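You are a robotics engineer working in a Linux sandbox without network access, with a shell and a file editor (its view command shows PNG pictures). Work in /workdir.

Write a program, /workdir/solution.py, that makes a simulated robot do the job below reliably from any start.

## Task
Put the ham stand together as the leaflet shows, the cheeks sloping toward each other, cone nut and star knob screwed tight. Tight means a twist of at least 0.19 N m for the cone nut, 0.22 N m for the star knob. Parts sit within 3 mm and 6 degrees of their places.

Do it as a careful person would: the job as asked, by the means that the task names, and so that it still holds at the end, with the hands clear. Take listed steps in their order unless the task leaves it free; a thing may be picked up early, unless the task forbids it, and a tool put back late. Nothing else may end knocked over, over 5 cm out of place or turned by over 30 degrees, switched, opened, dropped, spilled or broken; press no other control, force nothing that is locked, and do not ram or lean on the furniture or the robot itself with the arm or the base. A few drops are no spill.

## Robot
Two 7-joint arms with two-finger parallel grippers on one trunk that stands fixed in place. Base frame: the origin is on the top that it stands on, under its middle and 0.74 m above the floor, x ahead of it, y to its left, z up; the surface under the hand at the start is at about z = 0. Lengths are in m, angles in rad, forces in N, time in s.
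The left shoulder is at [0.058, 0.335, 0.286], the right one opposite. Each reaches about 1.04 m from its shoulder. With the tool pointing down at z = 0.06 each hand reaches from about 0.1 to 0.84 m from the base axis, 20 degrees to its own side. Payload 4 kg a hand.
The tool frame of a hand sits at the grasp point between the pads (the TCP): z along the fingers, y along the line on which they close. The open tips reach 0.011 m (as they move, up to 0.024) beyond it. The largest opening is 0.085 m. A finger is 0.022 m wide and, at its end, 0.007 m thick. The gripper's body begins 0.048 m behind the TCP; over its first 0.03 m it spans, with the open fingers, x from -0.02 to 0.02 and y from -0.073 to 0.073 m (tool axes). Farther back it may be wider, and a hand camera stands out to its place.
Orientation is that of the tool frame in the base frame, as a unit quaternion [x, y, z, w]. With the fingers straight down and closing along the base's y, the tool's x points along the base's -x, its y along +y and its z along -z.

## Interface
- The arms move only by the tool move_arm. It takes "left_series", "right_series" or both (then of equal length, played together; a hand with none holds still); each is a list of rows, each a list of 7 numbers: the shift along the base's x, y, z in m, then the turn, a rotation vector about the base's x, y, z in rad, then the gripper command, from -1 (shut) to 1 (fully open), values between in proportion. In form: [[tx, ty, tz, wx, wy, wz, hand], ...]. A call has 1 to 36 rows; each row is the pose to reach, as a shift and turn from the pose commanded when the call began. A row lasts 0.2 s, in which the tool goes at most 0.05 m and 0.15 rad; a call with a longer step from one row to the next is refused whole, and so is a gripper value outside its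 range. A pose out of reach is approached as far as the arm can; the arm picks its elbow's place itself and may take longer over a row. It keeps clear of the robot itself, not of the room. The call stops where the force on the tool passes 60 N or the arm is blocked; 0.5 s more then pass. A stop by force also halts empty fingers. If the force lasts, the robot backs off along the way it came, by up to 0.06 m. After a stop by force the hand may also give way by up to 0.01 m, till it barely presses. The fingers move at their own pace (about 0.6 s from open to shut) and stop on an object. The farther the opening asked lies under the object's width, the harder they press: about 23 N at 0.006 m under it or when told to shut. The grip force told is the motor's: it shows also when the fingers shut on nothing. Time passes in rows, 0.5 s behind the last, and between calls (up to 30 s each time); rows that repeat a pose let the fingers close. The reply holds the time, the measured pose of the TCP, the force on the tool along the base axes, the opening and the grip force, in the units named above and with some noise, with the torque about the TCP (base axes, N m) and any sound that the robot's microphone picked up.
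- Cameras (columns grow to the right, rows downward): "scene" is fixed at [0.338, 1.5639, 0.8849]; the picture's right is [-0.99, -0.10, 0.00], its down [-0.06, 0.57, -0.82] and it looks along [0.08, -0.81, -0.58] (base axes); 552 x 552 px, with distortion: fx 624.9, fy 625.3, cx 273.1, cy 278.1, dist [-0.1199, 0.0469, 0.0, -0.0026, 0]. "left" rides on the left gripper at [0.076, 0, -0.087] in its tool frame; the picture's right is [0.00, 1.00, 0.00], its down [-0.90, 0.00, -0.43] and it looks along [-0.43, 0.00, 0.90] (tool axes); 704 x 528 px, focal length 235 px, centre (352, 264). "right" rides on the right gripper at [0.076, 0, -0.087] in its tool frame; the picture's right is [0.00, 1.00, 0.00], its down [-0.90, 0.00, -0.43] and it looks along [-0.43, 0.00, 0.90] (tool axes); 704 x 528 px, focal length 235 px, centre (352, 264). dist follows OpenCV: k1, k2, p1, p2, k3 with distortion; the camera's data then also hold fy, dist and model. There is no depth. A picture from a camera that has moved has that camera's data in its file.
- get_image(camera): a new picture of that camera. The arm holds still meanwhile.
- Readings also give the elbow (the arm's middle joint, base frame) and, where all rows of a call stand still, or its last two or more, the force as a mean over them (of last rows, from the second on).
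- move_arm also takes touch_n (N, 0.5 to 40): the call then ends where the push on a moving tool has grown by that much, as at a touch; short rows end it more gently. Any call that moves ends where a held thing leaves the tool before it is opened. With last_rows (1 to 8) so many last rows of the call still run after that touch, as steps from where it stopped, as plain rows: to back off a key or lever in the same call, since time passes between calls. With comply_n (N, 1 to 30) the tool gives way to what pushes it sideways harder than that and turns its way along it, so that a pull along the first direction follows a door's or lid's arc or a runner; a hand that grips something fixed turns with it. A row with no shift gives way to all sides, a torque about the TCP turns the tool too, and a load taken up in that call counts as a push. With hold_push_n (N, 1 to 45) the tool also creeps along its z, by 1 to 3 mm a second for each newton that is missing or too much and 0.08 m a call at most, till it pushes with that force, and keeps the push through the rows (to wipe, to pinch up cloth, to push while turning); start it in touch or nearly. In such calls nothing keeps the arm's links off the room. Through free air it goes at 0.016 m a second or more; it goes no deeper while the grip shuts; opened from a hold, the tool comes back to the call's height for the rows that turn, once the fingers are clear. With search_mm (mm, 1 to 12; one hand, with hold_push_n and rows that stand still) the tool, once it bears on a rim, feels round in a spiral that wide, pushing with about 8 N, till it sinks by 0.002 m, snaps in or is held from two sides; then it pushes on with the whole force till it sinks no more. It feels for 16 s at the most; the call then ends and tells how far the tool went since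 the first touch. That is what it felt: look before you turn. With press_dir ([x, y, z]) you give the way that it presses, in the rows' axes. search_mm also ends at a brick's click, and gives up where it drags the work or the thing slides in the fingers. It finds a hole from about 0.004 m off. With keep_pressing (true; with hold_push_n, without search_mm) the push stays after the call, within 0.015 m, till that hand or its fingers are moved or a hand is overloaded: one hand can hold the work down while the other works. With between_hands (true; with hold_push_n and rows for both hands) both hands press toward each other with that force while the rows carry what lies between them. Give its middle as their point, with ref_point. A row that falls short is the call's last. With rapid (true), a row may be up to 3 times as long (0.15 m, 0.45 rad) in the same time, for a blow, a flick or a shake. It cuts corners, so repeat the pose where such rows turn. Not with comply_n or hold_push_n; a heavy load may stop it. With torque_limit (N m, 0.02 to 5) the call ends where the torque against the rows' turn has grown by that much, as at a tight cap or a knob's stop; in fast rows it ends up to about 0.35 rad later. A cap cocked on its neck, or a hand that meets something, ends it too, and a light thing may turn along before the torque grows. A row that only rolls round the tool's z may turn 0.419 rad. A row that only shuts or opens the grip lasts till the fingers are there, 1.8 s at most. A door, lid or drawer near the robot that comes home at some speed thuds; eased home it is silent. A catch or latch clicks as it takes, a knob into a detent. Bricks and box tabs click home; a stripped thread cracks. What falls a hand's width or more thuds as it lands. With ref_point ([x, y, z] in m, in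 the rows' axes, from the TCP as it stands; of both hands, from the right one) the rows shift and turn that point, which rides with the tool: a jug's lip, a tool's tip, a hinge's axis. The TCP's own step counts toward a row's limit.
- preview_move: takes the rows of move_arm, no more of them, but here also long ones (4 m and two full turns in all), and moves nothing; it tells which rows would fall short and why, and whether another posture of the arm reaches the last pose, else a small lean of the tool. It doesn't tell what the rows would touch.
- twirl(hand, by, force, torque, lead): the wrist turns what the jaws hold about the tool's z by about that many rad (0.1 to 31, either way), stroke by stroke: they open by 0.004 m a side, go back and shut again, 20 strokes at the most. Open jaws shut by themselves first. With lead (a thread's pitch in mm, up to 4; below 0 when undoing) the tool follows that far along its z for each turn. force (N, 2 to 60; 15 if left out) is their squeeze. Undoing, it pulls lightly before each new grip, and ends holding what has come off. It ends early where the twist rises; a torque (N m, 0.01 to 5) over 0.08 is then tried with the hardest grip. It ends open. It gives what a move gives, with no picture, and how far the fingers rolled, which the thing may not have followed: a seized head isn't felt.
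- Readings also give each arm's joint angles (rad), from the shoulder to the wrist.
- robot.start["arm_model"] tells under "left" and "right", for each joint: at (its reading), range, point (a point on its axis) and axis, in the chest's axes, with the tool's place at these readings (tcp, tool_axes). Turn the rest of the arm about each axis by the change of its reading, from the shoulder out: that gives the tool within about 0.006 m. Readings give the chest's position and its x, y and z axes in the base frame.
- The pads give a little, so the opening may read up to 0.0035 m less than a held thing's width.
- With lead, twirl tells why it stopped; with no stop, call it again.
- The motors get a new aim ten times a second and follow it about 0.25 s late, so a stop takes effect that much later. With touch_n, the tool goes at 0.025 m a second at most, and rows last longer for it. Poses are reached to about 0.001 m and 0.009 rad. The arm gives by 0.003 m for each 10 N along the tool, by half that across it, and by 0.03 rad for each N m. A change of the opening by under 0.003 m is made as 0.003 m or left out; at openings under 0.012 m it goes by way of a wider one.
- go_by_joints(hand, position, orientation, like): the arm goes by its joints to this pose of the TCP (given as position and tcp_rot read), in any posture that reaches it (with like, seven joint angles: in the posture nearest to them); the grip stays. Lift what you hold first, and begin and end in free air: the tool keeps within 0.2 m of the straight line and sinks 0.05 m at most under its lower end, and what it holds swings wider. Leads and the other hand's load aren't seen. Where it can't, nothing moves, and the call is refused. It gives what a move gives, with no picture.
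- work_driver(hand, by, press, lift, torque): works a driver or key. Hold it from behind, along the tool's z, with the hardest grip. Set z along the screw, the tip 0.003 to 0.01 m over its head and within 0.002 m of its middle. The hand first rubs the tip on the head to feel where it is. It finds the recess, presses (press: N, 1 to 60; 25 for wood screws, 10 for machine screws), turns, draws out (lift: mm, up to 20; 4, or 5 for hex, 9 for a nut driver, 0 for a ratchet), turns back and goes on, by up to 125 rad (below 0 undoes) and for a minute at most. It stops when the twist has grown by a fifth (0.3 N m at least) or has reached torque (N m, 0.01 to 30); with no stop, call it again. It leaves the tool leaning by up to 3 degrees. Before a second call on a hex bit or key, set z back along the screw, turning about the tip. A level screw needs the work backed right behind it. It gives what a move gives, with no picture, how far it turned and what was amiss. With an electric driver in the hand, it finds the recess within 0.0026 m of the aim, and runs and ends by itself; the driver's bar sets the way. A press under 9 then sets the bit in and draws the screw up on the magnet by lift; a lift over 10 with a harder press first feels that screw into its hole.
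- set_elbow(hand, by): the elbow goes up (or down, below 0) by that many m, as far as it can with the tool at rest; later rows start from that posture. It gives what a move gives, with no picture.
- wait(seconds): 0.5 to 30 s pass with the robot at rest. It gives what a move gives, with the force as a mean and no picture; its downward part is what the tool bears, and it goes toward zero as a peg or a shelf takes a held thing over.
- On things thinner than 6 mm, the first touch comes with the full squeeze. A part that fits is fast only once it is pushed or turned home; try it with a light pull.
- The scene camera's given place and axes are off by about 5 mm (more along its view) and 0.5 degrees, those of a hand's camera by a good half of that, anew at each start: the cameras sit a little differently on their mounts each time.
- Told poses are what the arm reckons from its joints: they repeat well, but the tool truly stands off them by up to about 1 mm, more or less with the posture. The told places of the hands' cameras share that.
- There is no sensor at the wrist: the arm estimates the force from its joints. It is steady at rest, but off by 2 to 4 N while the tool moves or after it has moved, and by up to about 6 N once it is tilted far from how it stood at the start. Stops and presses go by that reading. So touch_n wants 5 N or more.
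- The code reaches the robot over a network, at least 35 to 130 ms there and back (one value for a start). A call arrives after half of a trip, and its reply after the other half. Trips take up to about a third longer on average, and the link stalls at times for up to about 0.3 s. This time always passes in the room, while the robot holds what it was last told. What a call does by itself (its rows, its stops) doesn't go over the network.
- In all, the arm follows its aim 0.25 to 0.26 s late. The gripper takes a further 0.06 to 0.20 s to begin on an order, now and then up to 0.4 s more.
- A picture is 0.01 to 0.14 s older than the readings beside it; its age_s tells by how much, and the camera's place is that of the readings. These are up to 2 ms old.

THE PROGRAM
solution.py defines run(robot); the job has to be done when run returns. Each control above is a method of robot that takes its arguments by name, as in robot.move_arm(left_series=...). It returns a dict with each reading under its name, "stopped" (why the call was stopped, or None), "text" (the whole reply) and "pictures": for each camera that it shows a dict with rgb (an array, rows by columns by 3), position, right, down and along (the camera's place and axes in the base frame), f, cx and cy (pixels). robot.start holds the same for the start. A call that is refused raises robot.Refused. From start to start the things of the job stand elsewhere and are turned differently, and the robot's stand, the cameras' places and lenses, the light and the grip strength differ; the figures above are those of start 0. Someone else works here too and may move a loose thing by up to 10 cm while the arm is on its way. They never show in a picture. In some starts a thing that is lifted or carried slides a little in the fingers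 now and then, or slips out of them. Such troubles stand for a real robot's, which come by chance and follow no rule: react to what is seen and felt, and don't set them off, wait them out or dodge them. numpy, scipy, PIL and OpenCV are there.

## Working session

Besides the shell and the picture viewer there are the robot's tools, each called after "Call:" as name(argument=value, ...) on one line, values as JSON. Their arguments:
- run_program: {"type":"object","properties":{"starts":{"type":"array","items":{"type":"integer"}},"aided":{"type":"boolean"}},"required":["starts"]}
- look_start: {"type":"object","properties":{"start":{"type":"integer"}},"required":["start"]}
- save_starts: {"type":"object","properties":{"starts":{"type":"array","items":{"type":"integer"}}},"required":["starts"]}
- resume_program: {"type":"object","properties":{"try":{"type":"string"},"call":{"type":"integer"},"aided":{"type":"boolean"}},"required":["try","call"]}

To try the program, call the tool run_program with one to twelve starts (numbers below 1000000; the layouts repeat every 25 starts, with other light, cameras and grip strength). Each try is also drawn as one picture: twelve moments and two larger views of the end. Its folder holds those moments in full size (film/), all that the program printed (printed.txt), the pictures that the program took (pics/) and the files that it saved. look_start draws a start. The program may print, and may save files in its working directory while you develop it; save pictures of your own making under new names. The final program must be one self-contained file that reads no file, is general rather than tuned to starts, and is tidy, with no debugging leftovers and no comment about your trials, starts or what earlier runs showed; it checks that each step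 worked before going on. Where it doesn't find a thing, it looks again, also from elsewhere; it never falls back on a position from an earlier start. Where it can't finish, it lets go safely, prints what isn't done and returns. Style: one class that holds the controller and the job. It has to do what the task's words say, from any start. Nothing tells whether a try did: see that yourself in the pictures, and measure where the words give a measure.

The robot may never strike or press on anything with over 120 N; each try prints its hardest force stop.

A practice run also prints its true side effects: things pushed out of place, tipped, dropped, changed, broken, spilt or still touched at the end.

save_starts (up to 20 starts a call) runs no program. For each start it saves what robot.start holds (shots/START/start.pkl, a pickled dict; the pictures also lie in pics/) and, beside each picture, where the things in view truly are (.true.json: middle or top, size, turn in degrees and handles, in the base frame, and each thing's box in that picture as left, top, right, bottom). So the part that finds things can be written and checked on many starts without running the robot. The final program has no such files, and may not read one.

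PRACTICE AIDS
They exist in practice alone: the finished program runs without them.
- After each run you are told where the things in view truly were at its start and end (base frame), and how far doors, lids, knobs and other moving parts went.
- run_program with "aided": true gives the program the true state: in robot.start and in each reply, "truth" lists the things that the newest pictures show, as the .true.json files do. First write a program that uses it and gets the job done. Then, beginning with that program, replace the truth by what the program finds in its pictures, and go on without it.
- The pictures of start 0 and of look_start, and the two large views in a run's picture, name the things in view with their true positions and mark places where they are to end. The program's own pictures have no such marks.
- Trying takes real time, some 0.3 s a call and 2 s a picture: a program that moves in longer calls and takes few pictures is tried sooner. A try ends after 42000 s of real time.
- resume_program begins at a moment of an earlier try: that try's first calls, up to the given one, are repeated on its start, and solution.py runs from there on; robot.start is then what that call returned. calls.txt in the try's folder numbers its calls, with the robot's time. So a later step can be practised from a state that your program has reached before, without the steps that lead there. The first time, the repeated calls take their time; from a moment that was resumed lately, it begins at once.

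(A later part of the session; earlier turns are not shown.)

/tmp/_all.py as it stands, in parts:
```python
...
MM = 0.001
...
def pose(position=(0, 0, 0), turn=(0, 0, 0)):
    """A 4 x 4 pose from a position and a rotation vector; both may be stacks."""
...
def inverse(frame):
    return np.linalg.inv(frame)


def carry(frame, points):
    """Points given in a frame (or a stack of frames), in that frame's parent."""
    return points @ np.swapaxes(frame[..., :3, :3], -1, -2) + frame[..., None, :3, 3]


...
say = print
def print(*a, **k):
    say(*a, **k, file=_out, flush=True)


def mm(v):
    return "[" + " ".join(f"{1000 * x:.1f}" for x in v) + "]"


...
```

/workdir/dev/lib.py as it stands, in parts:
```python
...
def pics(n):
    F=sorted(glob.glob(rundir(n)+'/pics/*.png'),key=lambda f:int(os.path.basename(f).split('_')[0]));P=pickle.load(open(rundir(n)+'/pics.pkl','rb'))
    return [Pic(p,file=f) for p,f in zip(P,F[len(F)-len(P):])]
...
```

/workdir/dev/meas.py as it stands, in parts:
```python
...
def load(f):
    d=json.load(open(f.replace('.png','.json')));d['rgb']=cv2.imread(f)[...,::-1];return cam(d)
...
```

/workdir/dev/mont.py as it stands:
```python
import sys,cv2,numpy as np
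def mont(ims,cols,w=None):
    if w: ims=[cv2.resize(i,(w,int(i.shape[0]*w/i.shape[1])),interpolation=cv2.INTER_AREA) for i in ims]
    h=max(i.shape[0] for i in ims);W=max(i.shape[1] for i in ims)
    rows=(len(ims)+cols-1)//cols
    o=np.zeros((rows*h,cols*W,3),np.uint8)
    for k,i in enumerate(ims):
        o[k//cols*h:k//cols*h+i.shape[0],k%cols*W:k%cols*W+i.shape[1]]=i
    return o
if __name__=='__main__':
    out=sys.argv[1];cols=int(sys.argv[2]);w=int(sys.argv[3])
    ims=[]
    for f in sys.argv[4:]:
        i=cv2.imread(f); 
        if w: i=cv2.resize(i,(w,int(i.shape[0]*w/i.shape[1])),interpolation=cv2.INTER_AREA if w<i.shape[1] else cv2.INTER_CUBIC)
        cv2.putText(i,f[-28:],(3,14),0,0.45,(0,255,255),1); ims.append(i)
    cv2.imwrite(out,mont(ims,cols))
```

```bash
cd /workdir/dev; cat src/c_visionb.py; sed -n 1,94p src/c_vision.py
```

```text
# ---------------------------------------------------------------- searching

# Each material's warmth, greenness and lightness, as logarithms against the table's, and their spreads.
MATERIALS = {
    "table": ((-0.01, 0.0, -0.02), (0.05, 0.011, 0.13)),
    "shade": ((-0.11, -0.003, -0.45), (0.07, 0.012, 0.3)),
    "walnut": ((0.53, -0.06, -0.35), (0.17, 0.02, 0.35)),
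    "beech": ((0.63, 0.07, -0.1), (0.18, 0.035, 0.45)),
    "brass": ((0.62, 0.18, -0.1), (0.22, 0.045, 0.45)),
    "blue": ((-0.56, -0.065, -0.4), (0.13, 0.025, 0.5)),
    "paper": ((0.06, 0.005, 0.3), (0.07, 0.015, 0.18)),
    "steel": ((-0.09, -0.022, 0.25), (0.08, 0.015, 0.25)),
    "black": ((-0.08, -0.027, -0.7), (0.07, 0.017, 0.35)),
}
SLANTS = 12


def read_cues(view):
    """Notes how much each pixel looks like each material, and how far it is from an edge of each slant."""
    red, green, blue = cv2.split(np.log(cv2.GaussianBlur(view.rgb.astype(np.float32), (0, 0), 1.0) + 6))
    tones = np.dstack([red - blue, green - (red + blue) / 2, (red + green + blue) / 3])
    grey = (np.abs(tones - (0.02, 0.015, 4.9)) < (0.3, 0.07, 0.55)).all(axis=2)
    tones -= np.median(tones[grey], axis=0) if grey.any() else (0.02, 0.015, 4.9)
    fits = {name: (1 + (((tones - np.float32(mean)) / np.float32(spread)) ** 2).sum(axis=2) / 6) ** -4
            for name, (mean, spread) in MATERIALS.items()}
    total = sum(fits.values()) + 0.01
    view.cues.update({name: each / total for name, each in fits.items()})

    across, down = (cv2.Sobel(view.planes, -1, *axis) / (4 * view.planes[..., :1] + 160) for axis in ((1, 0), (0, 1)))
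    slant = np.arctan2(2 * dot(across, down), dot(across, across) - dot(down, down)) / 2
    slope = 1000 * np.sqrt(dot(across, across) + dot(down, down))
    edges = cv2.Canny(np.int16(slope * np.cos(slant)), np.int16(slope * np.sin(slant)), 35, 60, L2gradient=True) > 0
    alike = [edges & (np.cos(2 * (slant - index * np.pi / SLANTS)) > np.cos(0.62)) for index in range(SLANTS)]
    view.cues["edges"] = np.float16([cv2.distanceTransform(np.uint8(~each), cv2.DIST_L2, 3).clip(0, 99) for each in alike])


def rays_of(view, across, down):
    return np.stack([across - view.centre[0], down - view.centre[1], np.full(across.shape, view.focal)], -1) / view.focal


def depth_map(view):
    """For every second pixel, the depth of the nearest among the view's screens."""
    depth = np.full(view.size[::-1] // 2, np.inf, np.float32)
    for frame, screen, skin in view.screens:
        local = inverse(eye_of(view)) @ frame
        for corners, planes in zip(screen.solids, screen.planes):
            corners, planes = carry(local, corners), np.float32(planes @ inverse(local))
            pixels = project(view, corners)[0] / 2
            low, high = (np.clip(end, 0, view.size // 2).astype(int) for end in (pixels.min(0) - 3, pixels.max(0) + 4))
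            if corners[:, 2].max() > 0.02:
                rates = np.float32(rays_of(view, *2 * np.mgrid[low[1]:high[1], low[0]:high[0]][::-1])) @ planes[:, :3].T
                crossing = (skin - planes[:, 3]) / np.where(rates == 0, 1e-9, rates)
                enters, leaves = np.where(rates < 0, crossing, 0).max(-1), np.where(rates >= 0, crossing, 9).min(-1)
                patch = depth[low[1]:high[1], low[0]:high[0]]
                np.minimum(patch, np.where(enters < leaves, enters, np.inf), out=patch)
    return depth


@functools.cache
def aspects(name):
    """How a kind of thing looks from all sides: points on its edges, on its faces and just beside its outline."""
    kind, chance = KINDS[name], np.random.default_rng(0)
    heights, angles = np.linspace(-0.993, 0.993, 150), 2.4 * np.arange(150)
    sides = np.column_stack([np.sqrt(1 - heights ** 2) * np.cos(angles), np.sqrt(1 - heights ** 2) * np.sin(angles), heights])
    distance, found = 0.25 + kind.radius, []
    for side in sides:
        eye = pose(kind.middle + distance * side, Rotation.align_vectors([-side], [Z])[0].as_rotvec())
        view = Record(told=eye, mount=np.eye(4), size=np.array([160, 160]), centre=np.array([80, 80]), screens=[],
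                      focal=60 * 0.25 / kind.radius)
        edges = visible_edges(kind.model, np.eye(4), view, 1.5)
        weights = np.cumsum(edges.weight * (1 + edges.outline))
        chosen = chance.permutation(np.searchsorted(weights, (np.arange(64) + 0.5) / 64 * weights[-1]))
        view.screens = [(np.eye(4), kind.model, 0)]
        depth = depth_map(view).clip(0, 9)
        margin = np.ones((2 * int(2 + 0.05 / kind.radius) + 1,) * 2)
        wider, widest = cv2.erode(depth, np.ones((3, 3))), cv2.erode(depth, margin)
        patches = []
        for mask in (depth < 9, (widest < 9) & (wider == 9)):
            rows, columns = np.argwhere(mask)[chance.permutation(np.linspace(0, mask.sum() - 1, 32).astype(int))].T
            reach = np.where(depth < 9, depth, widest)[rows, columns, None]
            patches.append(carry(eye, rays_of(view, 2 * columns, 2 * rows) * reach))
        found.append((edges.points[chosen], edges.along[chosen], *patches))
    edges, along, within, beside = map(np.float32, zip(*found))
    return Record(sides=np.float32(sides), edges=edges, along=along, within=within, beside=beside)


def probe(view, local):
    """The pixels of points in the camera's frame, and whether the view shows them."""
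    pixels, inside = project(view, local)
    columns, rows = np.moveaxis(np.where(inside[..., None], pixels + 0.5, 0).astype(np.intp), -1, 0)
    return rows, columns, inside & (local[..., 2] < view.depth[rows // 2, columns // 2] - 0.002)


def likeness(kind, places, views, blur, count=64, benefit=0.0):
    """How well a thing at each of these places agrees with the views: near 1 if wholly, near 0 if by chance.

    What the views hardly show is given the benefit as its value.
    """
    looks = aspects(kind.name)
    sums, weights = np.zeros((2, 3, len(places)))
    for view in views:
        frames = np.float32(inverse(eye_of(view)) @ places)
        middles = carry(frames, np.float32([kind.middle]))[:, 0]
        scale = view.focal / np.maximum(middles[:, 2], 0.05)
        near = (np.abs(project(view, middles)[0] - view.centre) < view.centre + (scale * kind.radius)[:, None]).all(1)
        frames, scale = frames[near], scale[near]
        side = np.argmin(np.einsum("ni,nij->nj", middles[near], frames[:, :3, :3]) @ looks.sides.T, axis=1)

        local = carry(frames, looks.edges[side, :count])
        along = looks.along[side, :count] @ np.swapaxes(frames[:, :3, :3], 1, 2)
        along = along[..., :2] * local[..., 2:] - local[..., :2] * along[..., 2:]
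        slants = np.rint(heading(along) * (SLANTS / np.pi) + SLANTS // 2).astype(np.intp) % SLANTS
        rows, columns, shown = probe(view, local)
        gaps = np.float32(view.cues["edges"][slants, rows, columns]) / np.float32(1 + blur * scale[:, None])
        findings = [(1 / (1 + gaps ** 2), shown)]
        for points in (looks.within, looks.beside):
            rows, columns, shown = probe(view, carry(frames, points[side, :count // 2]))
            findings.append((view.cues[kind.colour][rows, columns], shown))
        for index, (values, shown) in enumerate(findings):
            sums[index, near] += (values * shown).mean(axis=1) * scale
            weights[index, near] += shown.mean(axis=1) * scale
    edges, within, beside = (sums + 150 * benefit) / (weights + 150)
    return 0.6 * edges + 0.4 * (within - 0.6 * beside)


def distinct(kind, places, scores, count):
    """The best places, leaving out those that lie close to a better one."""
    order = np.argsort(-scores)[:60 * count]
    corners = np.vstack([kind.middle, kind.middle + 0.6 * kind.radius * (Z if kind.round else np.eye(3))])
    marks, chosen = carry(places[order], corners), []
    while len(order) and len(chosen) < count:
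        chosen.append(order[0])
        far = length(marks - marks[0]).max(axis=1) > 0.35 * kind.radius
        order, marks = order[far], marks[far]
    return places[chosen]


def climb(kind, places, views, freedom, chance):
    """Lets the most promising guesses grope their way to the best agreement. Returns a few, the best one first.

    freedom weighs the shifts along and the turns about the base's axes by which they may move.
    """
    size = 0.004 + 0.1 * min(kind.radius, 0.12)
    places = distinct(kind, places, likeness(kind, places, views, size, 32), 60)
    for stage in range(12):
        blur = size * 0.8 ** stage
        steps = chance.normal(size=(20, len(places), 6)) * blur * np.repeat([1, 1.6 / kind.radius], 3) * freedom
        steps *= chance.uniform(size=steps.shape) < np.linspace(0, 1, 20)[:, None, None] ** 0.5
        middles = carry(places, kind.middle[None])[:, 0]
        tried = pose(middles + steps[..., :3], steps[..., 3:]) @ pose(-middles) @ places
        scores = likeness(kind, tried.reshape(-1, 4, 4), views, 0.7 * blur).reshape(20, -1)
        places = distinct(kind, tried[scores.argmax(axis=0), np.arange(len(places))], scores.max(axis=0),
                          max(4, int(60 * 0.75 ** stage)))
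    return places


def variants(kind, places):
    """Some guesses, the best two of them turned end for end, and the best one slid along its length."""
    middles = carry(places[:2], kind.middle[None])[:, 0]
    slid = places[0] @ pose(kind.radius * np.outer((-0.12, -0.06, 0.06, 0.12), X))
    return places if kind.round else np.vstack([places, pose(middles, np.pi * Z) @ pose(-middles) @ places[:2], slid])


def settle(kind, places, views, freedom, pivot=None, known=()):
    """Fits a few guesses to the edges. Returns the best one and its merit.

    A close call goes to the first guess, or to one that lies near a known place.
    """
    fitted, support = map(np.array, zip(*(fit(kind.model, place, views, freedom, pivot) for place in places)))
    merits = likeness(kind, fitted, views, 0.5 * MM) * (0.4 + support)
    ways = [min((length(shift) + 0.03 * turn for shift, turn, _ in (misfit(kind, each, place) for place in known)), default=0)
            for each in fitted]
    best = np.argmax(merits + 0.02 * (np.arange(len(merits)) == 0) - 8 * np.array(ways))
    idle_turn = kind.smooth * turn_between(np.eye(4), inverse(fitted[best]) @ places[0])[2]
    return fitted[best] @ spin(idle_turn), merits[best]


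def on_table(spots, radius, views):
    """Whether the views show some of the table's top at a radius round these spots."""
    rings, top, seen = np.float32(spots[:, None] + ring(radius, 0, 6)), 0, 0
    for view in views:
        rows, columns, shown = probe(view, carry(np.float32(inverse(eye_of(view))), rings))
        top += (shown * (view.cues["table"] + view.cues["shade"])[rows, columns]).sum(axis=1)
        seen += shown.sum(axis=1)
    return top >= 0.15 * seen


# ---------------------------------------------------------------- seeing

def make_view(picture):
    """A picture as a pinhole view: its told place, its lens and its brightness and colour planes."""
    rgb = np.asarray(picture["rgb"], np.uint8)
    focal, centre = picture["f"], np.array([picture["cx"], picture["cy"]]) - 0.5
    if picture.get("dist") is not None:
        lens = np.array([[focal, 0, centre[0]], [0, picture.get("fy", focal), centre[1]], [0, 0, 1]])
        ideal = np.array([[focal, 0, centre[0]], [0, focal, centre[1]], [0, 0, 1]])
        rgb = cv2.undistort(rgb, lens, np.asarray(picture["dist"], float), None, ideal)
    told = pose(picture["position"])
    axes = np.column_stack([picture["right"], picture["down"], picture["along"]])
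    told[:3, :3] = Rotation.from_matrix(axes).as_matrix()
    red, green, blue = cv2.split(cv2.GaussianBlur(rgb.astype(np.float32), (0, 0), 0.7))
    planes = np.dstack([(red + green + blue) / 3, 0.9 * (red - blue), 1.1 * green - 0.55 * (red + blue)])
    return Record(rgb=rgb, planes=planes, size=np.array(rgb.shape[1::-1]), focal=focal, centre=centre, told=told,
                  mount=np.eye(4), screens=[], cues={})


def eye_of(view):
    return view.told @ view.mount


def project(view, local):
    """Pixels of points given in the camera's frame, and whether they lie in the picture."""
    pixels = view.centre + view.focal * local[..., :2] / np.maximum(local[..., 2:], 1e-3)
    across, down = pixels[..., 0], pixels[..., 1]
    inside = (across > 3) & (across < view.size[0] - 4) & (down > 3) & (down < view.size[1] - 4)
    return pixels, inside & (local[..., 2] > 0.02)


def sample(image, pixels):
    pixels = pixels.astype(np.float32)
    return cv2.remap(image, pixels[..., 0], pixels[..., 1], cv2.INTER_LINEAR, borderMode=cv2.BORDER_REPLICATE)


def screened(points, eye, planes, skin=0.0):
    """Whether a convex solid, grown by skin, stands between each point and the eye."""
    start = points @ planes[:, :3].T + planes[:, 3] - skin
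    rate = (eye - points) @ planes[:, :3].T
    crossing = -start / np.where(np.abs(rate) < 1e-12, 1e-12, rate)
    enters = np.where(rate < 0, crossing, 0).max(axis=1).clip(0)
    leaves = np.where(rate >= 0, crossing, 1).min(axis=1).clip(None, 1)
    return enters < leaves


def hidden(points, eye, screens):
    """Whether any of the screens, each a pose, a model and a skin, stands between each point and the eye."""
    found = np.zeros(len(points), bool)
    for frame, screen, skin in screens:
        local = carry(inverse(frame), np.vstack([points, eye]))
        for planes in screen.planes:
            found |= screened(local[:-1], local[-1], planes, skin)
    return found


def visible_edges(model, place, view, spacing=3.0):
    """Points along the edges of a model that a view can show, with their directions and edge numbers."""
    eye = (inverse(place) @ eye_of(view))[:3, 3]
    middles = model.ends.mean(axis=1)
    facing = dot(model.normals, unit(eye - middles)[:, None]) > 0.02
    outline = facing[:, 0] != facing[:, 1]
    spans = model.ends[:, 1] - model.ends[:, 0]
    pixels = view.focal * length(np.cross(spans, unit(eye - middles))) / length(eye - middles)
    counts = np.where(outline | (model.sharp & facing[:, 0]), np.ceil(pixels / spacing), 0).astype(int)
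    edge = np.repeat(np.arange(len(counts)), counts)
    share = (np.arange(len(edge)) - np.repeat(np.cumsum(counts) - counts, counts) + 0.5) / counts[edge]
    points = model.ends[edge, 0] + share[:, None] * spans[edge]
    seen = project(view, carry(inverse(eye_of(view)) @ place, points))[1]
    for index, planes in enumerate(model.planes):
        seen &= (model.owner[edge] == index) | ~screened(points, eye, planes, 0.05 * MM)
    seen[seen] = ~hidden(carry(place, points[seen]), eye_of(view)[:3, 3], view.screens)
    edge = edge[seen]
    return Record(points=points[seen], along=unit(spans[edge]), edge=edge, share=share[seen],
                  weight=(pixels[edge] / counts[edge] / spacing), outline=outline[edge])


def nearest_edges(view, pixels, normals, reach):
    """For each pixel, how far along its normal the picture's edge lies, and how clear that edge is (0 to 1)."""
    steps = np.arange(-2 * int(reach) - 3, 2 * int(reach) + 4) * 0.5
    line = pixels[:, None] + steps[:, None] * normals[:, None]
    aside = normals[:, None, ::-1] * (1, -1)
    profile = sum(sample(view.planes, line + shift * aside) for shift in (-1, 0, 1)) / 3
    slope = length(profile[:, 2:] - profile[:, :-2])
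    before, peak, after = slope[:, :-2], slope[:, 1:-1], slope[:, 2:]
    contrast = peak / (profile[:, 2:-2, 0] + 40)
    clear = np.where((peak > before) & (peak >= after), contrast ** 2 / (contrast ** 2 + 0.035 ** 2), 0)
    merit = clear * contrast ** 0.25 * np.exp(-0.5 * (steps[2:-2] / (0.7 * reach)) ** 2)
    best = np.arange(len(pixels)), merit.argmax(axis=1)
    bend = np.minimum(before[best] - 2 * peak[best] + after[best], -1e-6)
    between = (0.25 * (before[best] - after[best]) / bend).clip(-0.25, 0.25)
    return steps[2:-2][best[1]] + between, clear[best]
```

```bash
cd /workdir; sed -n 134,250p runs/026_start162/log.txt | grep -v "seek\|regain board" | cut -c1-230
```

```text
    track second cheek 0.88/1 moved [0.0 -0.0 0.0] [-0. -0.  0.] err [-63.4 -60.4 -0.2] tilt 0/0 dyaw 0 <<<BAD #80
    track board 0.87/1 moved [0.3 -0.2 0.2] [-0.  0.  0.] err [0.2 0.4 0.8] tilt 0/0 dyaw 0 #81
   inspect second cheek True True [0.0 0.0 0.6] 0.3deg
   review 354
===== post call 359 t 867.9
   locate post 359
    regain post merit 0.78 moved [0.3 -0.2 -2.5] 2.5deg err [0.6 -0.2 -2.5] tilt 0/0 dyaw 1 #82 0.8s
    track post 0.71/1 moved [0.3 -0.3 -0.1] [-0.1 -0.3  0.1] err [0.4 -0.3 -0.0] tilt 0/0 dyaw 1 #83
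   inspect post False False [-93.3 323.9 -4.9] 2.6deg
   plan post right cost 0.02 direct True grip [0.0 0.0 159.0] z[ 0.  0. -1.] w0.036000000000000004 lean 0 0.0s
    track post 0.73/1 moved [0.6 0.5 -0.0] [-0.   0.  -0.6] err [1.0 0.2 -0.0] tilt 0/0 dyaw 0 #84
    inhand post merit 0.32 moved [-2.9 0.8 2.5] 1.8deg err [-0.6 1.8 28.6] tilt 2/2 dyaw 1 <<<BAD #85 0.8s
  [389] move_arm {} [390.7 -255.5 233.5] F [-0.5, -2.2, 6.0] T [0.16, 0.32, 0.0] w 0.0077 31.6 stops so far: 1, the hardest at 65 N | stopped in row 3 (right hand): the force on the tool passed its limit at 65 N (the readings are 
  [391] move_arm {} [392.1 -254.5 233.6] F [-0.1, 0.9, 3.6] T [-0.19, 0.15, -0.03] w 0.0077 31.9 stops so far: 2, the hardest at 66 N | stopped in row 3 (right hand): the force on the tool passed its limit at 66 N (the readings ar
  [391] travel FAILED right [ 0.3871 -0.2559  0.2164] z[-0.002  0.031 -1.   ] yaw 42.86 [0.239, 0.147, 0.065, 1.957, -0.061, 1.016, 0.611] slack 0.85
post: the post can't be carried to its place; trying again
!! TROUBLE 391 RuntimeError: the post can't be carried to its place
   set_down 393
  [396] move_arm {} [420.2 -462.4 212.5] F [-0.1, -1.0, 6.5] T [0.23, 0.01, 0.08] w 0.0077 32.2 stops so far: 3, the hardest at 73 N | stopped in row 3 (right hand): the force on the tool passed its limit at 73 N (the readings are
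  [398] move_arm {} [418.7 -462.8 212.5] F [0.4, -1.0, 5.3] T [0.12, 0.09, 0.1] w 0.0077 32.0 stops so far: 4, the hardest at 74 N | stopped in row 3 (right hand): the force on the tool passed its limit at 74 N (the readings are f
  [398] travel FAILED right [ 0.4117 -0.4607  0.1915] z[ 0.02   0.024 -1.   ] yaw -0.38 [-0.134, 0.251, 0.314, 1.908, -0.145, 0.953, 0.511] slack 1.81
   review 401
   locate board 406
    track board 0.89/1 moved [-0.0 -0.0 -0.0] [-0.  0.  0.] err [-0.0 -0.5 0.7] tilt 0/0 dyaw -0 #87
   locate post 416
    regain post merit 0.35 moved [20.5 0.1 -24.3] 2.9deg err [4.0 -2.7 26.9] tilt 4/0 dyaw -2 <<<BAD #88 0.7s
    track post 0.74/1 moved [-0.0 -0.1 -0.1] [ 0.2 -0.1  0.1] err [0.5 0.6 -0.0] tilt 0/0 dyaw -0 #90
   inspect post False False [30.8 -225.6 -4.8] 43.9deg
   locate post 424
    regain post merit 0.76 moved [0.5 -0.7 -0.1] 0.3deg err [1.0 -0.1 -0.1] tilt 0/0 dyaw 0 #91 0.6s
    track post 0.73/1 moved [0.1 -0.4 -0.0] [-0.1 -0.   0.1] err [1.0 -0.3 -0.0] tilt 0/0 dyaw 0 #92
   inspect post False False [31.3 -226.5 -4.8] 43.5deg
   plan post right cost 0.14 direct True grip [0.0 0.0 159.0] z[ 0.  0. -1.] w0.036000000000000004 lean 0 0.0s
    track post 0.73/1 moved [0.2 1.0 -0.0] [-0.   0.  -0.8] err [1.2 0.7 -0.0] tilt 0/0 dyaw -0 #93
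    inhand post merit 0.73 moved [-1.7 -1.0 3.5] 0.9deg err [0.9 1.4 -2.8] tilt 1/0 dyaw 0 #94 0.4s
    inhand post merit 0.63 moved [0.2 1.7 -0.1] 0.1deg err [-0.6 -1.5 -2.5] tilt 0/1 dyaw 0 #95 0.4s
    track board 0.91/1 moved [0.3 0.5 -0.2] [-0.  -0.3  0.1] err [0.2 0.0 0.5] tilt 0/0 dyaw 0 #96
    inhand post merit 0.63 moved [-0.3 -0.2 -0.1] 0.0deg err [-1.3 -0.9 -3.2] tilt 0/1 dyaw 0 #97 0.7s
    lower True [-0.1 -0.2 -0.8] F[2.1 0.4 1.9]
    inhand post merit 0.60 moved [-0.1 0.1 0.0] 0.2deg err [-1.3 -1.0 -2.6] tilt 0/1 dyaw 0 #98 0.6s
   locate post 455
    regain post merit 0.79 moved [0.4 0.9 1.6] 0.6deg err [0.1 -0.1 -1.0] tilt 0/0 dyaw -0 #99 1.2s
    track post 0.73/1 moved [0.0 -0.0 0.1] [ 0. -0. -0.] err [0.1 -0.1 -1.0] tilt 0/0 dyaw -0 #100
    track board 0.85/1 moved [1.3 0.4 4.6] [ 0.1 -0.9  0.1] err [1.1 0.4 5.1] tilt 1/0 dyaw 0 #101
   inspect post True True [-0.2 0.3 -2.4] 0.6deg
   review 463
===== arm call 467 t 1059.5
   locate arm 467
    regain arm merit 0.99 moved [1.3 -0.2 -0.9] 0.3deg err [0.6 0.1 -0.9] tilt 0/0 dyaw 1 #102 0.8s
    track arm 0.87/1 moved [-0.0 0.2 -0.2] [ 0.3 -0.1  0. ] err [0.6 0.2 -0.0] tilt 0/0 dyaw 1 #103
   inspect arm False False [229.5 1.3 -179.4] 57.5deg
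   plan arm right cost 0.63 direct True grip [15.0 0.0 28.0] z[ 0.  0. -1.] w0.036000000000000004 lean 0 0.0s
    track arm 0.90/1 moved [0.2 0.3 -0.0] [ 0. -0.  0.] err [0.8 0.5 -0.0] tilt 0/0 dyaw 1 #104
arm: the grip missed the arm; trying again
!! TROUBLE 484 RuntimeError: the grip missed the arm
   review 486
   locate board 490
    track board 0.87/1 moved [0.0 -0.1 -0.1] [-0.   0.2  0. ] err [-0.1 -0.2 0.9] tilt 0/0 dyaw -0 #106
   locate post 498
    regain post merit 0.66 moved [-1.3 -0.1 -1.9] 0.9deg err [-0.1 -0.6 -2.8] tilt 1/0 dyaw 1 #107 0.8s
    track post 0.72/1 moved [0.1 0.3 -0.1] [ 0.1 -0.   0.2] err [0.4 0.0 -3.0] tilt 0/0 dyaw 1 #109
    track board 0.85/1 moved [0.4 0.1 -0.8] [ 0.1 -0.2  0.1] err [0.2 -0.1 0.2] tilt 0/0 dyaw 0 #110
   inspect post True True [0.6 0.6 -2.1] 0.8deg
   locate arm 506
    regain arm merit 0.00 moved [-1.3 -1.0 -0.1] 0.1deg err [-52.6 80.5 -0.1] tilt 0/0 dyaw -2 <<<BAD #111 0.8s
    regain arm merit 0.00 moved [0.5 -0.1 -0.3] 0.3deg err [-50.7 81.4 -0.3] tilt 0/0 dyaw -3 <<<BAD #113 1.0s
    track arm 0.84/1 moved [-0.3 -0.1 -0.4] [ 0.5 -0.1 -0.1] err [0.8 0.6 -0.0] tilt 0/0 dyaw -0 #115
   inspect arm False False [281.4 -79.5 -174.0] 59.2deg
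   locate arm 526
    regain arm merit 0.99 moved [-0.0 0.2 -1.3] 0.4deg err [0.8 0.8 -1.2] tilt 0/0 dyaw -0 #116 0.6s
    track arm 0.84/1 moved [-0.1 -0.2 -0.2] [ 0.4  0.  -0.1] err [0.7 0.6 -0.0] tilt 0/0 dyaw -0 #117
   inspect arm False False [281.3 -79.5 -174.0] 59.2deg
   plan arm right cost 0.60 direct True grip [15.0 0.0 28.0] z[ 0.  0. -1.] w0.036000000000000004 lean 0 0.0s
    track arm 0.91/1 moved [0.7 0.7 -0.0] [-0.  0.  0.] err [1.4 1.2 -0.0] tilt 0/0 dyaw -0 #118
  [546] move_arm {} [700.1 -340.4 67.5] F [0.8, -1.4, 0.3] T [0.29, 0.21, 0.02] w 0.0059 2.4 stops so far: 4, the hardest at 74 N | stopped in row 7 (right hand): the held thing left the tool; the commanded pose is now the measure
arm: the arm slipped out of the fingers; trying again
!! TROUBLE 546 RuntimeError: the arm slipped out of the fingers
   review 548
   locate board 552
    track board 0.88/1 moved [0.0 -0.0 0.0] [-0.  0.  0.] err [-0.0 -0.4 0.7] tilt 0/0 dyaw -0 #120
   locate post 560
    regain post merit 0.65 moved [-0.0 0.1 0.4] 0.1deg err [0.4 -0.0 -2.8] tilt 0/0 dyaw 1 #121 0.6s
    track post 0.73/1 moved [0.0 0.1 -0.1] [ 0.  -0.   0.2] err [0.4 -0.1 -2.8] tilt 0/0 dyaw 1 #123
    track board 0.83/1 moved [0.4 0.3 -0.6] [ 0.  -0.1  0. ] err [0.4 -0.1 0.1] tilt 0/0 dyaw -0 #124
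   inspect post True True [0.7 0.7 -1.7] 0.6deg
   locate arm 568
    regain arm merit 1.00 moved [-1.7 -1.6 -1.3] 0.4deg err [0.9 -0.0 -1.1] tilt 0/0 dyaw 0 #125 0.7s
    track arm 0.83/1 moved [0.0 -0.1 -0.2] [ 0.2 -0.2 -0. ] err [0.9 -0.2 -0.0] tilt 0/0 dyaw 0 #126
   inspect arm False False [280.0 -80.6 -174.6] 59.5deg
   plan arm right cost 1.22 direct True grip [35.0 0.0 28.0] z[ 0.  0. -1.] w0.036000000000000004 lean 0 0.0s
    track arm 0.95/1 moved [-0.2 0.5 -0.0] [-0. -0. -0.] err [0.7 0.3 -0.0] tilt 0/0 dyaw 0 #127
    inhand arm merit 0.88 moved [-0.2 0.2 1.8] 1.2deg err [0.1 0.9 -1.3] tilt 1/1 dyaw 0 #128 0.4s
    inhand arm merit 0.89 moved [0.0 -1.0 -0.4] 0.6deg err [0.6 0.9 -1.6] tilt 1/1 dyaw 0 #129 0.4s
    track post 0.74/1 moved [-1.6 -0.5 -1.0] [-0.2  0.  -0.4] err [-0.9 -0.1 -4.4] tilt 0/0 dyaw 0 #130
    inhand arm merit 0.91 moved [-0.1 0.1 0.1] 0.1deg err [1.2 0.8 -1.9] tilt 0/1 dyaw 0 #131 0.4s
    lower True [0.2 0.4 3.2] F[1.4 0.4 2.6]
    inhand arm merit 0.93 moved [-0.1 0.2 -0.0] 0.3deg err [0.8 0.4 -1.4] tilt 0/0 dyaw 0 #132 0.4s
   locate arm 601
    regain arm merit 0.85 moved [0.7 -0.6 0.2] 0.8deg err [1.5 -0.1 -0.2] tilt 1/3 dyaw 0 #133 0.7s
    track arm 0.82/1 moved [-0.3 0.1 -0.7] [ 0.4  0.9 -0. ] err [1.3 -0.1 -0.9] tilt 2/3 dyaw 0 #134
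    track post 0.77/1 moved [2.0 -0.1 1.2] [-0.1 -0.1 -0.3] err [0.9 -0.0 -3.2] tilt 0/0 dyaw -0 #135
   inspect arm True True [-0.4 -0.3 1.3] 2.0deg
   review 609
===== star knob call 613 t 1317.8
   locate star knob 613
    regain star knob merit 0.79 moved [0.8 -0.3 -0.4] 0.5deg err [0.8 -0.6 -0.4] tilt 0/0 dyaw 0 #136 0.6s
    track star knob 0.72/1 moved [0.0 0.0 -0.0] [ 0.1  0.  -0.1] err [0.8 -0.6 -0.0] tilt 0/0 dyaw 0 #137
   inspect star knob False False [-22.2 224.3 -192.8] 0.0deg
   plan star knob right cost 0.30 direct True grip [2.8 0.0 29.4] z[-0.26  0.   -0.97] w0.038 lean 15 0.0s
```

```bash
cd /workdir/dev; cat > fin.py <<'E'
"""fin.py RUN: true end errors of the parts in the board's frame and relative to the parent (aided runs)"""
from lib import *
for d in sorted(glob.glob(f'/workdir/runs/0{sys.argv[1]}*')):
    if not os.path.exists(d+'/pics.pkl'): continue
    P=pickle.load(open(d+'/pics.pkl','rb'));T=P[-1]['truth']
    if not T: continue
    g=lambda n:[t for t in T if t['name']==n]
    if not g('ham stand board'): continue
    b=g('ham stand board')[0];B=pose((*b['centre'][:2],0),np.radians(b['yaw'])*Z);out=[]
    for n,at in (('stand post',(135,0,106)),('stand arm',(100,0,187)),('star knob',(135,0,210)),('hoof rest',(65,0,219))):
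        for t in g(n): out.append(f"{n[-4:]} {mm(carry(inverse(B),np.array([t['centre']]))[0]-np.array(at)*MM)} t{t['tilt']}")
    say(d[-3:],*out)
E
python3 fin.py 26; python3 fin.py 25; python3 fin.py 24; python3 -c "
import pickle;P=pickle.load(open('/workdir/runs/026_start153/pics.pkl','rb'))
for t in P[-1]['truth']:print(t)"
```

```text
152 post [-1.4 0.7 0.0] t1  arm [-2.4 0.0 0.0] t1 knob [-2.8 0.7 0.0] t1 rest [-2.1 -0.7 0.0] t1
153 post [-2.8 0.7 1.0] t2  arm [-5.2 1.4 -1.0] t2 knob [-5.6 0.7 0.0] t2 rest [-6.3 2.1 -2.0] t2
155 post [-1.3 0.2 0.0] t1  arm [-3.3 -0.2 0.0] t1 knob [-3.5 -0.3 0.0] t1 rest [-3.9 -0.7 -1.0] t1
156 post [0.1 0.2 0.0] t0  arm [-1.0 0.3 0.0] t0 knob [-1.3 0.2 0.0] t0 rest [-0.7 0.4 0.0] t0
157 post [-1.3 -1.1 0.0] t1  arm [-2.4 -0.6 0.0] t1 knob [-2.7 -1.1 0.0] t1 rest [-2.8 -0.8 -1.0] t1
158 post [-0.8 0.3 0.0] t0  arm [-1.4 -0.4 0.0] t0 knob [-1.4 -0.5 0.0] t0 rest [-0.6 -0.9 0.0] t0
159 post [-3.3 -0.2 1.0] t2  arm [-5.5 0.3 -1.0] t2 knob [-6.9 0.1 0.0] t2 rest [-6.3 0.4 -2.0] t2
162 post [-1.4 -0.7 0.0] t1  arm [-2.4 -1.4 0.0] t1 knob [-2.8 -0.7 0.0] t1 rest [-3.5 -0.7 -1.0] t1
166 post [-0.5 1.4 0.0] t0  arm [-1.6 0.2 0.0] t0 knob [-2.0 1.3 0.0] t0 rest [-1.3 0.5 0.0] t0
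167 post [-0.5 -0.9 0.0] t0  arm [-0.9 -1.7 0.0] t0 knob [-1.4 -1.4 0.0] t0 rest [-1.2 -2.4 0.0] t0
168 post [-0.6 0.9 0.0] t0  arm [-1.0 0.3 0.0] t0 knob [-1.4 1.6 0.0] t0 rest [-1.3 -0.3 0.0] t0
126 post [-1.5 0.8 0.0] t1  arm [-1.5 1.4 0.0] t1 knob [-1.5 0.8 0.0] t1 rest [-2.4 1.5 0.0] t1
127 post [-2.8 0.7 0.0] t1  arm [-4.5 0.7 0.0] t1 knob [-4.9 0.0 0.0] t1 rest [-4.2 1.4 -1.0] t1
128 post [-90.6 151.3 -6.0] t0  arm [186.7 -106.8 -178.0] t0 knob [-5.1 -133.1 -196.0] t0 rest [283.6 78.1 -170.0] t0
131 post [0.1 -1.2 0.0] t0  arm [-0.3 -0.4 -1.0] t3 knob [-188.7 157.5 -172.0] t179 rest [356.0 148.1 -170.0] t0
133 post [-0.8 0.3 0.0] t0  arm [-1.6 1.0 0.0] t0 knob [-2.2 0.1 0.0] t0 rest [-1.6 1.1 0.0] t0
134 post [-71.9 -270.1 -6.0] t0  arm [-72.7 -270.6 -3.0] t4 knob [-72.7 -270.6 1.0] t0 rest [-561.8 -37.2 -170.0] t0
135 post [-3.2 1.4 1.0] t2  arm [-6.0 1.4 -1.0] t2 knob [-6.0 0.8 0.0] t2 rest [-6.0 2.0 -2.0] t2
136 post [-2.1 0.9 0.0] t1  arm [-3.8 0.3 0.0] t1 knob [-4.9 0.9 0.0] t1 rest [-4.2 -0.4 -1.0] t1
139 post [-3.5 0.5 1.0] t2  arm [-6.3 1.1 -1.0] t2 knob [-7.1 0.4 0.0] t2 rest [-6.8 1.5 -2.0] t2
145 post [-3.3 -0.4 1.0] t2  arm [-6.3 0.5 -1.0] t2 knob [-6.9 -0.4 0.0] t2 rest [-7.0 1.7 -2.0] t2
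171 post [0.1 0.9 0.0] t0  arm [-51.5 208.9 -178.0] t0 knob [-130.4 -234.8 -196.0] t0 rest [67.9 -279.6 -170.0] t0
107 post [-2.7 -1.1 1.0] t2  arm [-4.5 -1.2 -1.0] t2 knob [-5.6 -1.0 0.0] t2 rest [-5.6 -0.7 -2.0] t2
111 post [220.2 275.6 -6.0] t0  arm [195.8 -9.0 -178.0] t0 knob [464.9 150.5 -196.0] t0 rest [424.8 137.3 -170.0] t0
115 post [-3.4 -0.3 1.0] t2  arm [-5.2 0.9 -1.0] t2 knob [-6.2 -0.3 0.0] t2 rest [-6.2 1.5 -2.0] t2
122 post [-0.6 1.4 0.0] t1  arm [-2.4 1.4 0.0] t1 knob [-2.1 1.4 0.0] t1 rest [-2.1 2.1 0.0] t1
124 post [-1.3 0.3 0.0] t1  arm [-3.1 -1.3 0.0] t1 knob [-4.1 0.4 0.0] t1 rest [-3.5 -1.4 -1.0] t1
125 post [0.1 -0.2 0.0] t0  arm [-0.3 -1.0 0.0] t0 knob [-0.6 -0.9 0.0] t0 rest [-0.7 -1.8 0.0] t0
129 post [-0.0 0.3 0.0] t0  arm [-0.0 0.2 0.0] t0 knob [-0.6 1.1 0.0] t0 rest [-0.2 -1.3 0.0] t0
146 post [50.9 -122.5 -6.0] t0  arm [-12.7 -442.8 -178.0] t0 knob [-152.6 -246.3 -196.0] t0 rest [43.2 -297.8 -170.0] t0
{'name': 'ham stand board', 'centre': [0.541, -0.192, 0.02], 'size': [0.35, 0.15, 0.04], 'yaw': 135.0, 'tilt': 0, 'foot_top_z': [0.0, 0.04]}
{'name': 'stand post', 'centre': [0.447, -0.099, 0.107], 'size': [0.036, 0.036, 0.2], 'yaw': 136.0, 'tilt': 2, 'foot_top_z': [0.006, 0.207]}
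{'name': 'stand arm', 'centre': [0.473, -0.126, 0.186], 'size': [0.106, 0.036, 0.018], 'yaw': 134.0, 'tilt': 2, 'foot_top_z': [0.176, 0.197]}
{'name': 'hoof rest', 'centre': [0.498, -0.152, 0.217], 'size': [0.018, 0.062, 0.078], 'yaw': 134.0, 'tilt': 2, 'foot_top_z': [0.178, 0.257]}
{'name': 'side cheek', 'centre': [0.514, -0.227, 0.047], 'size': [0.052, 0.032, 0.078], 'yaw': 135.0, 'tilt': 0, 'foot_top_z': [0.008, 0.086]}
{'name': 'side cheek', 'centre': [0.576, -0.164, 0.047], 'size': [0.052, 0.032, 0.078], 'yaw': -45.0, 'tilt': 0, 'foot_top_z': [0.008, 0.086]}
{'name': 'steel dish', 'centre': [0.616, -0.266, 0.036], 'size': [0.092, 0.092, 0.016], 'yaw': -117.0, 'tilt': 0, 'foot_top_z': [0.028, 0.044]}
{'name': 'cone nut', 'centre': [0.616, -0.266, 0.051], 'size': [0.027, 0.027, 0.04], 'yaw': -114.0, 'tilt': 0, 'foot_top_z': [0.031, 0.071]}
{'name': 'star knob', 'centre': [0.449, -0.101, 0.21], 'size': [0.042, 0.042, 0.028], 'yaw': -114.0, 'tilt': 2, 'foot_top_z': [0.196, 0.225]}
{'name': 'parts block', 'centre': [0.267, -0.052, 0.013], 'size': [0.19, 0.08, 0.026], 'yaw': 124.0, 'tilt': 0, 'foot_top_z': [0.0, 0.026]}
```

View /workdir/runs/026_start153/film.png

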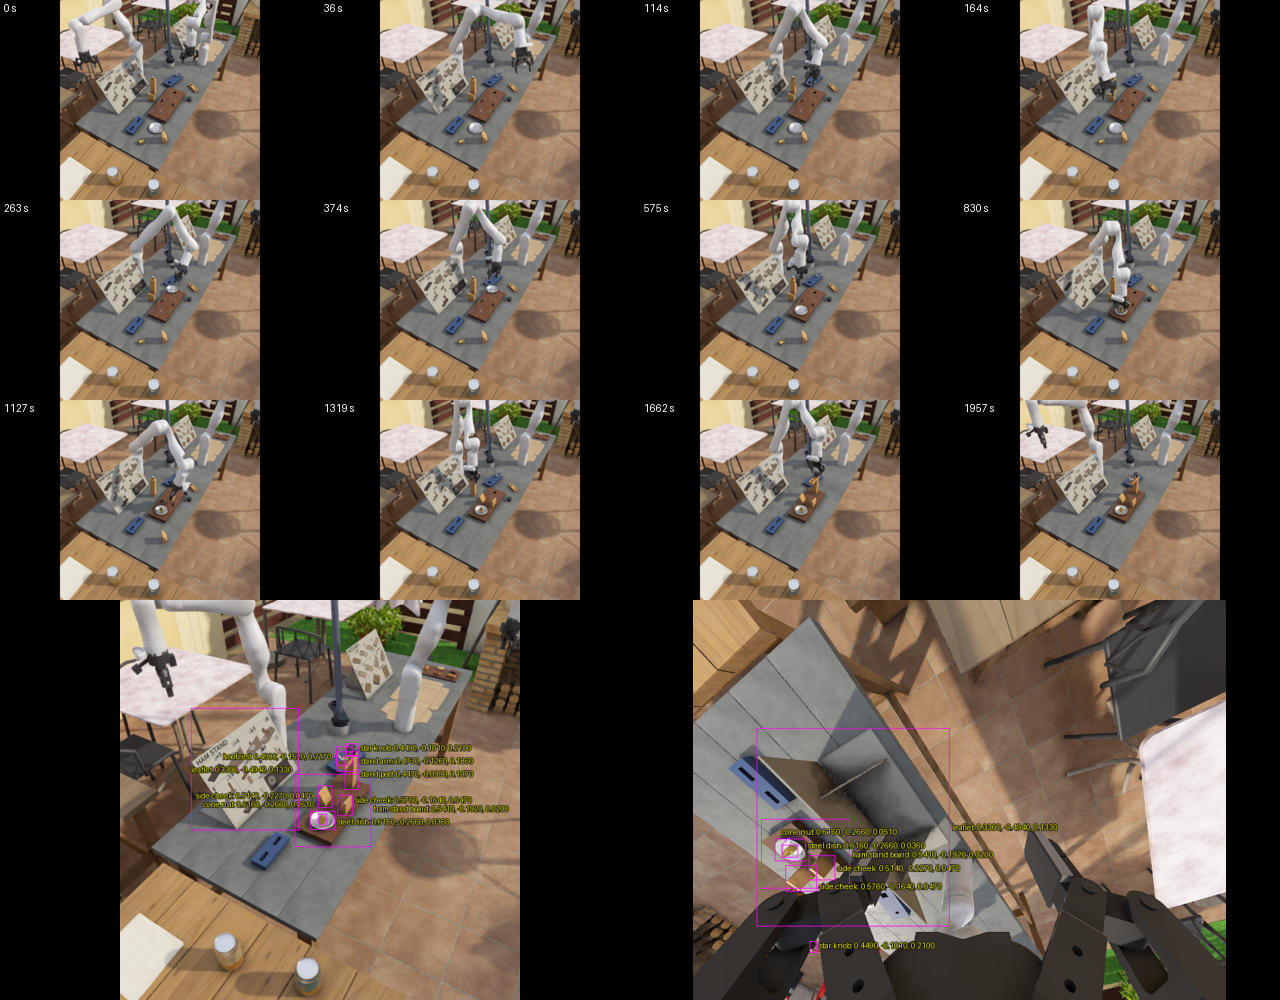

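```bash
cd /workdir/dev; ls x*.py ../runs | tr '\n' ' '; echo; for r in 21 22 23; do for d in ../runs/0$r*; do echo == $d; sed -n '/^def run(robot)/,$p' $d/solution.py | tail -32 | cut -c1-220; done; done | tail -90
```

```text
x1.py x2.py x3.py  ../runs: 003_start24 004_start4 005_start4 006_start0 007_start0 008_start0 009_start6 010_start6 011_start4 012_start4 013_start4 014_start9 015_start12 017_start50 017_start53 017_start57 017_start61 017_start65 017_start69 017_start72 017_start74 018_start13 018_start21 018_start4 019_start104 019_start113 019_start121 020_start100 020_start104 020_start113 020_start121 021_start113 022_start113 023_start113 024_start107 024_start111 024_start115 024_start122 024_start124 024_start125 024_start129 024_start146 025_start126 025_start127 025_start128 025_start131 025_start133 025_start134 025_start135 025_start136 025_start139 025_start145 025_start171 026_start152 026_start153 026_start155 026_start156 026_start157 026_start158 026_start159 026_start162 026_start166 026_start167 026_start168 026_start196 
        j.order("wait", seconds=1.0); print("   ", tag, mm(j.state[hand + "_position"]), j.state.get(hand + "_mean force"), j.state[hand + "_wrist_torque"])

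    def grip(step):
        thing = j.things[step.name]; thing.place = j.seat(step); plan = j.plan_turning(thing, step)
        j.set_jaws(hand, .07); j.travel(hand, plan.tool @ pose(-.05 * Z)); j.glide(hand, plan.tool, touch_n=10); feel("open"); j.set_jaws(hand, 0); feel("shut")
        return plan.tool
    try:
        j.view_of(hand, j.things["post"].place[:3, 3] + .15 * Z, .25); report("start")
        tool = grip(STEPS[6]); report("gripped")
        for k in range(4):
            j.nudge(hand, 0.002 * B[:3, 0], rest=1); feel(f"rock {2 * k + 2}")
        report("rocked"); j.let_go(hand); report("released"); j.order("wait", seconds=30); report("after 30 s")
        j.set_jaws(hand, 0); j.glide(hand, tool @ pose(-.04 * Z)); j.nudge(hand, -.04 * Z, .002, touch_n=6)
        j.rows(hand, np.zeros((12, 6)), hold_push_n=45); print(j.state["text"][-300:]); j.nudge(hand, .04 * Z); report("pushed")
        tool = grip(STEPS[6]); j.nudge(hand, .005 * Z, .001, rest=1); feel("pulled"); report("pulled"); j.nudge(hand, -.005 * Z, .001); j.let_go(hand); report("back")
        tool = grip(STEPS[1])
        for k in range(14):
            j.rows(hand, [[0, 0, 0, 0, 0, -.01]] * 3); feel(f"turn {k} {np.degrees(heading(j.tool(hand)[:3, 0])):.2f}")
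        report("turned"); j.set_jaws(hand, .04)
        for torque in (.29, .4, .6, .9, 1.4, 2.5):
            j.order("twirl", hand=hand, by=1.5, lead=1.0, force=20, torque=torque); j.jaws[hand] = j.opening(hand); report(f"twirl {torque}")
        j.let_go(hand)
    except Exception: print(traceback.format_exc()); say(traceback.format_exc()[-400:])
    finally: j.dump()
== ../runs/022_start113
    j.restore("/workdir/runs/020_start113/hoof_rest.pkl"); j.calls = 0
    hand = "right"; B = j.things["board"].place
    j.things["hoof rest"].place = j.seat(STEPS[7])

    def report(tag):
        j.look("scene")
        b = true_place(j.truth["board"]); out = []
        for n in ("post", "arm", "knob", "hoof", "nut"):
            t = j.truth[n]; out.append(f"{n} {mm(carry(inverse(b), np.array([t['centre']]))[0])} t{t['tilt']} y{t['yaw']}")
        print(tag, "board", j.truth["board"]["centre"], j.truth["board"]["yaw"], *out)

    def feel(tag):
        j.order("wait", seconds=1.0); print("   ", tag, mm(j.state[hand + "_position"]), j.state.get(hand + "_mean force"), j.state[hand + "_wrist_torque"])

    def grip(step):
        thing = j.things[step.name]; thing.place = j.seat(step); plan = j.plan_turning(thing, step)
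        j.set_jaws(hand, .07); j.travel(hand, plan.tool @ pose(-.05 * Z)); j.glide(hand, plan.tool, touch_n=10); feel("open"); j.set_jaws(hand, 0); feel("shut")
        return plan.tool
    try:
        j.view_of(hand, j.things["post"].place[:3, 3] + .15 * Z, .25); report("start")
        tool = grip(STEPS[6]); j.nudge(hand, 0.0145 * B[:3, 0], .002, rest=1); feel("rock")
        report("rocked"); j.let_go(hand); report("released"); j.order("wait", seconds=30); report("after 30 s")
        for step, torques in ((STEPS[1], (.1, .19, .29, .29, .4, .6, 1.0)), (STEPS[6], (.1, .22, .32, .32, .45, .6, 1.0))):
            tool = grip(step)
            for torque in torques:
                j.order("twirl", hand=hand, by=-2, lead=-step.pitch, force=60); j.jaws[hand] = j.opening(hand)
                j.set_jaws(hand, .06); j.glide(hand, tool); report("  undone")
                j.order("twirl", hand=hand, by=6, lead=step.pitch, force=20, torque=torque); j.jaws[hand] = j.opening(hand); report(f"twirl {torque}")
                j.glide(hand, tool)
            j.let_go(hand)
    except Exception: print(traceback.format_exc()); say(traceback.format_exc()[-400:])
    finally: j.dump()
== ../runs/023_start113
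def run(robot):
    j = Dev(robot)
    j.restore("/workdir/runs/020_start113/hoof_rest.pkl"); j.calls = 0
    hand = "right"; B = j.things["board"].place
    j.things["hoof rest"].place = j.seat(STEPS[7])

    def report(tag):
        j.look("scene")
        b = true_place(j.truth["board"]); out = []
        for n in ("post", "arm", "knob", "hoof", "nut"):
            t = j.truth[n]; out.append(f"{n} {mm(carry(inverse(b), np.array([t['centre']]))[0])} t{t['tilt']} y{t['yaw']}")
        print(tag, "board", j.truth["board"]["centre"], j.truth["board"]["yaw"], *out)

    def feel(tag):
        j.order("wait", seconds=1.0); print("   ", tag, mm(j.state[hand + "_position"]), j.state.get(hand + "_mean force"), j.state[hand + "_wrist_torque"])

    def grip(step):
        thing = j.things[step.name]; thing.place = j.seat(step); plan = j.plan_turning(thing, step)
        j.set_jaws(hand, .07); j.travel(hand, plan.tool @ pose(-.05 * Z)); j.glide(hand, plan.tool, touch_n=10); feel("open"); j.set_jaws(hand, 0); feel("shut")
        return plan.tool
    try:
        j.view_of(hand, j.things["post"].place[:3, 3] + .15 * Z, .25); report("start")
        for step, torques in ((STEPS[1], (.1, .19, .29, .29, .4, .6, 1.0)), (STEPS[6], (.1, .22, .32, .32, .45, .6, 1.0))):
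            tool = grip(step)
            for torque in torques:
                j.order("twirl", hand=hand, by=-2, lead=-step.pitch, force=60); j.jaws[hand] = j.opening(hand)
                j.set_jaws(hand, .06); j.glide(hand, tool, .04); report("  undone")
                j.order("twirl", hand=hand, by=6, lead=step.pitch, force=20, torque=torque); j.jaws[hand] = j.opening(hand); report(f"twirl {torque}")
                j.glide(hand, tool, .04)
            j.let_go(hand)
    except Exception: print(traceback.format_exc()); say(traceback.format_exc()[-400:])
    finally: j.dump()
```

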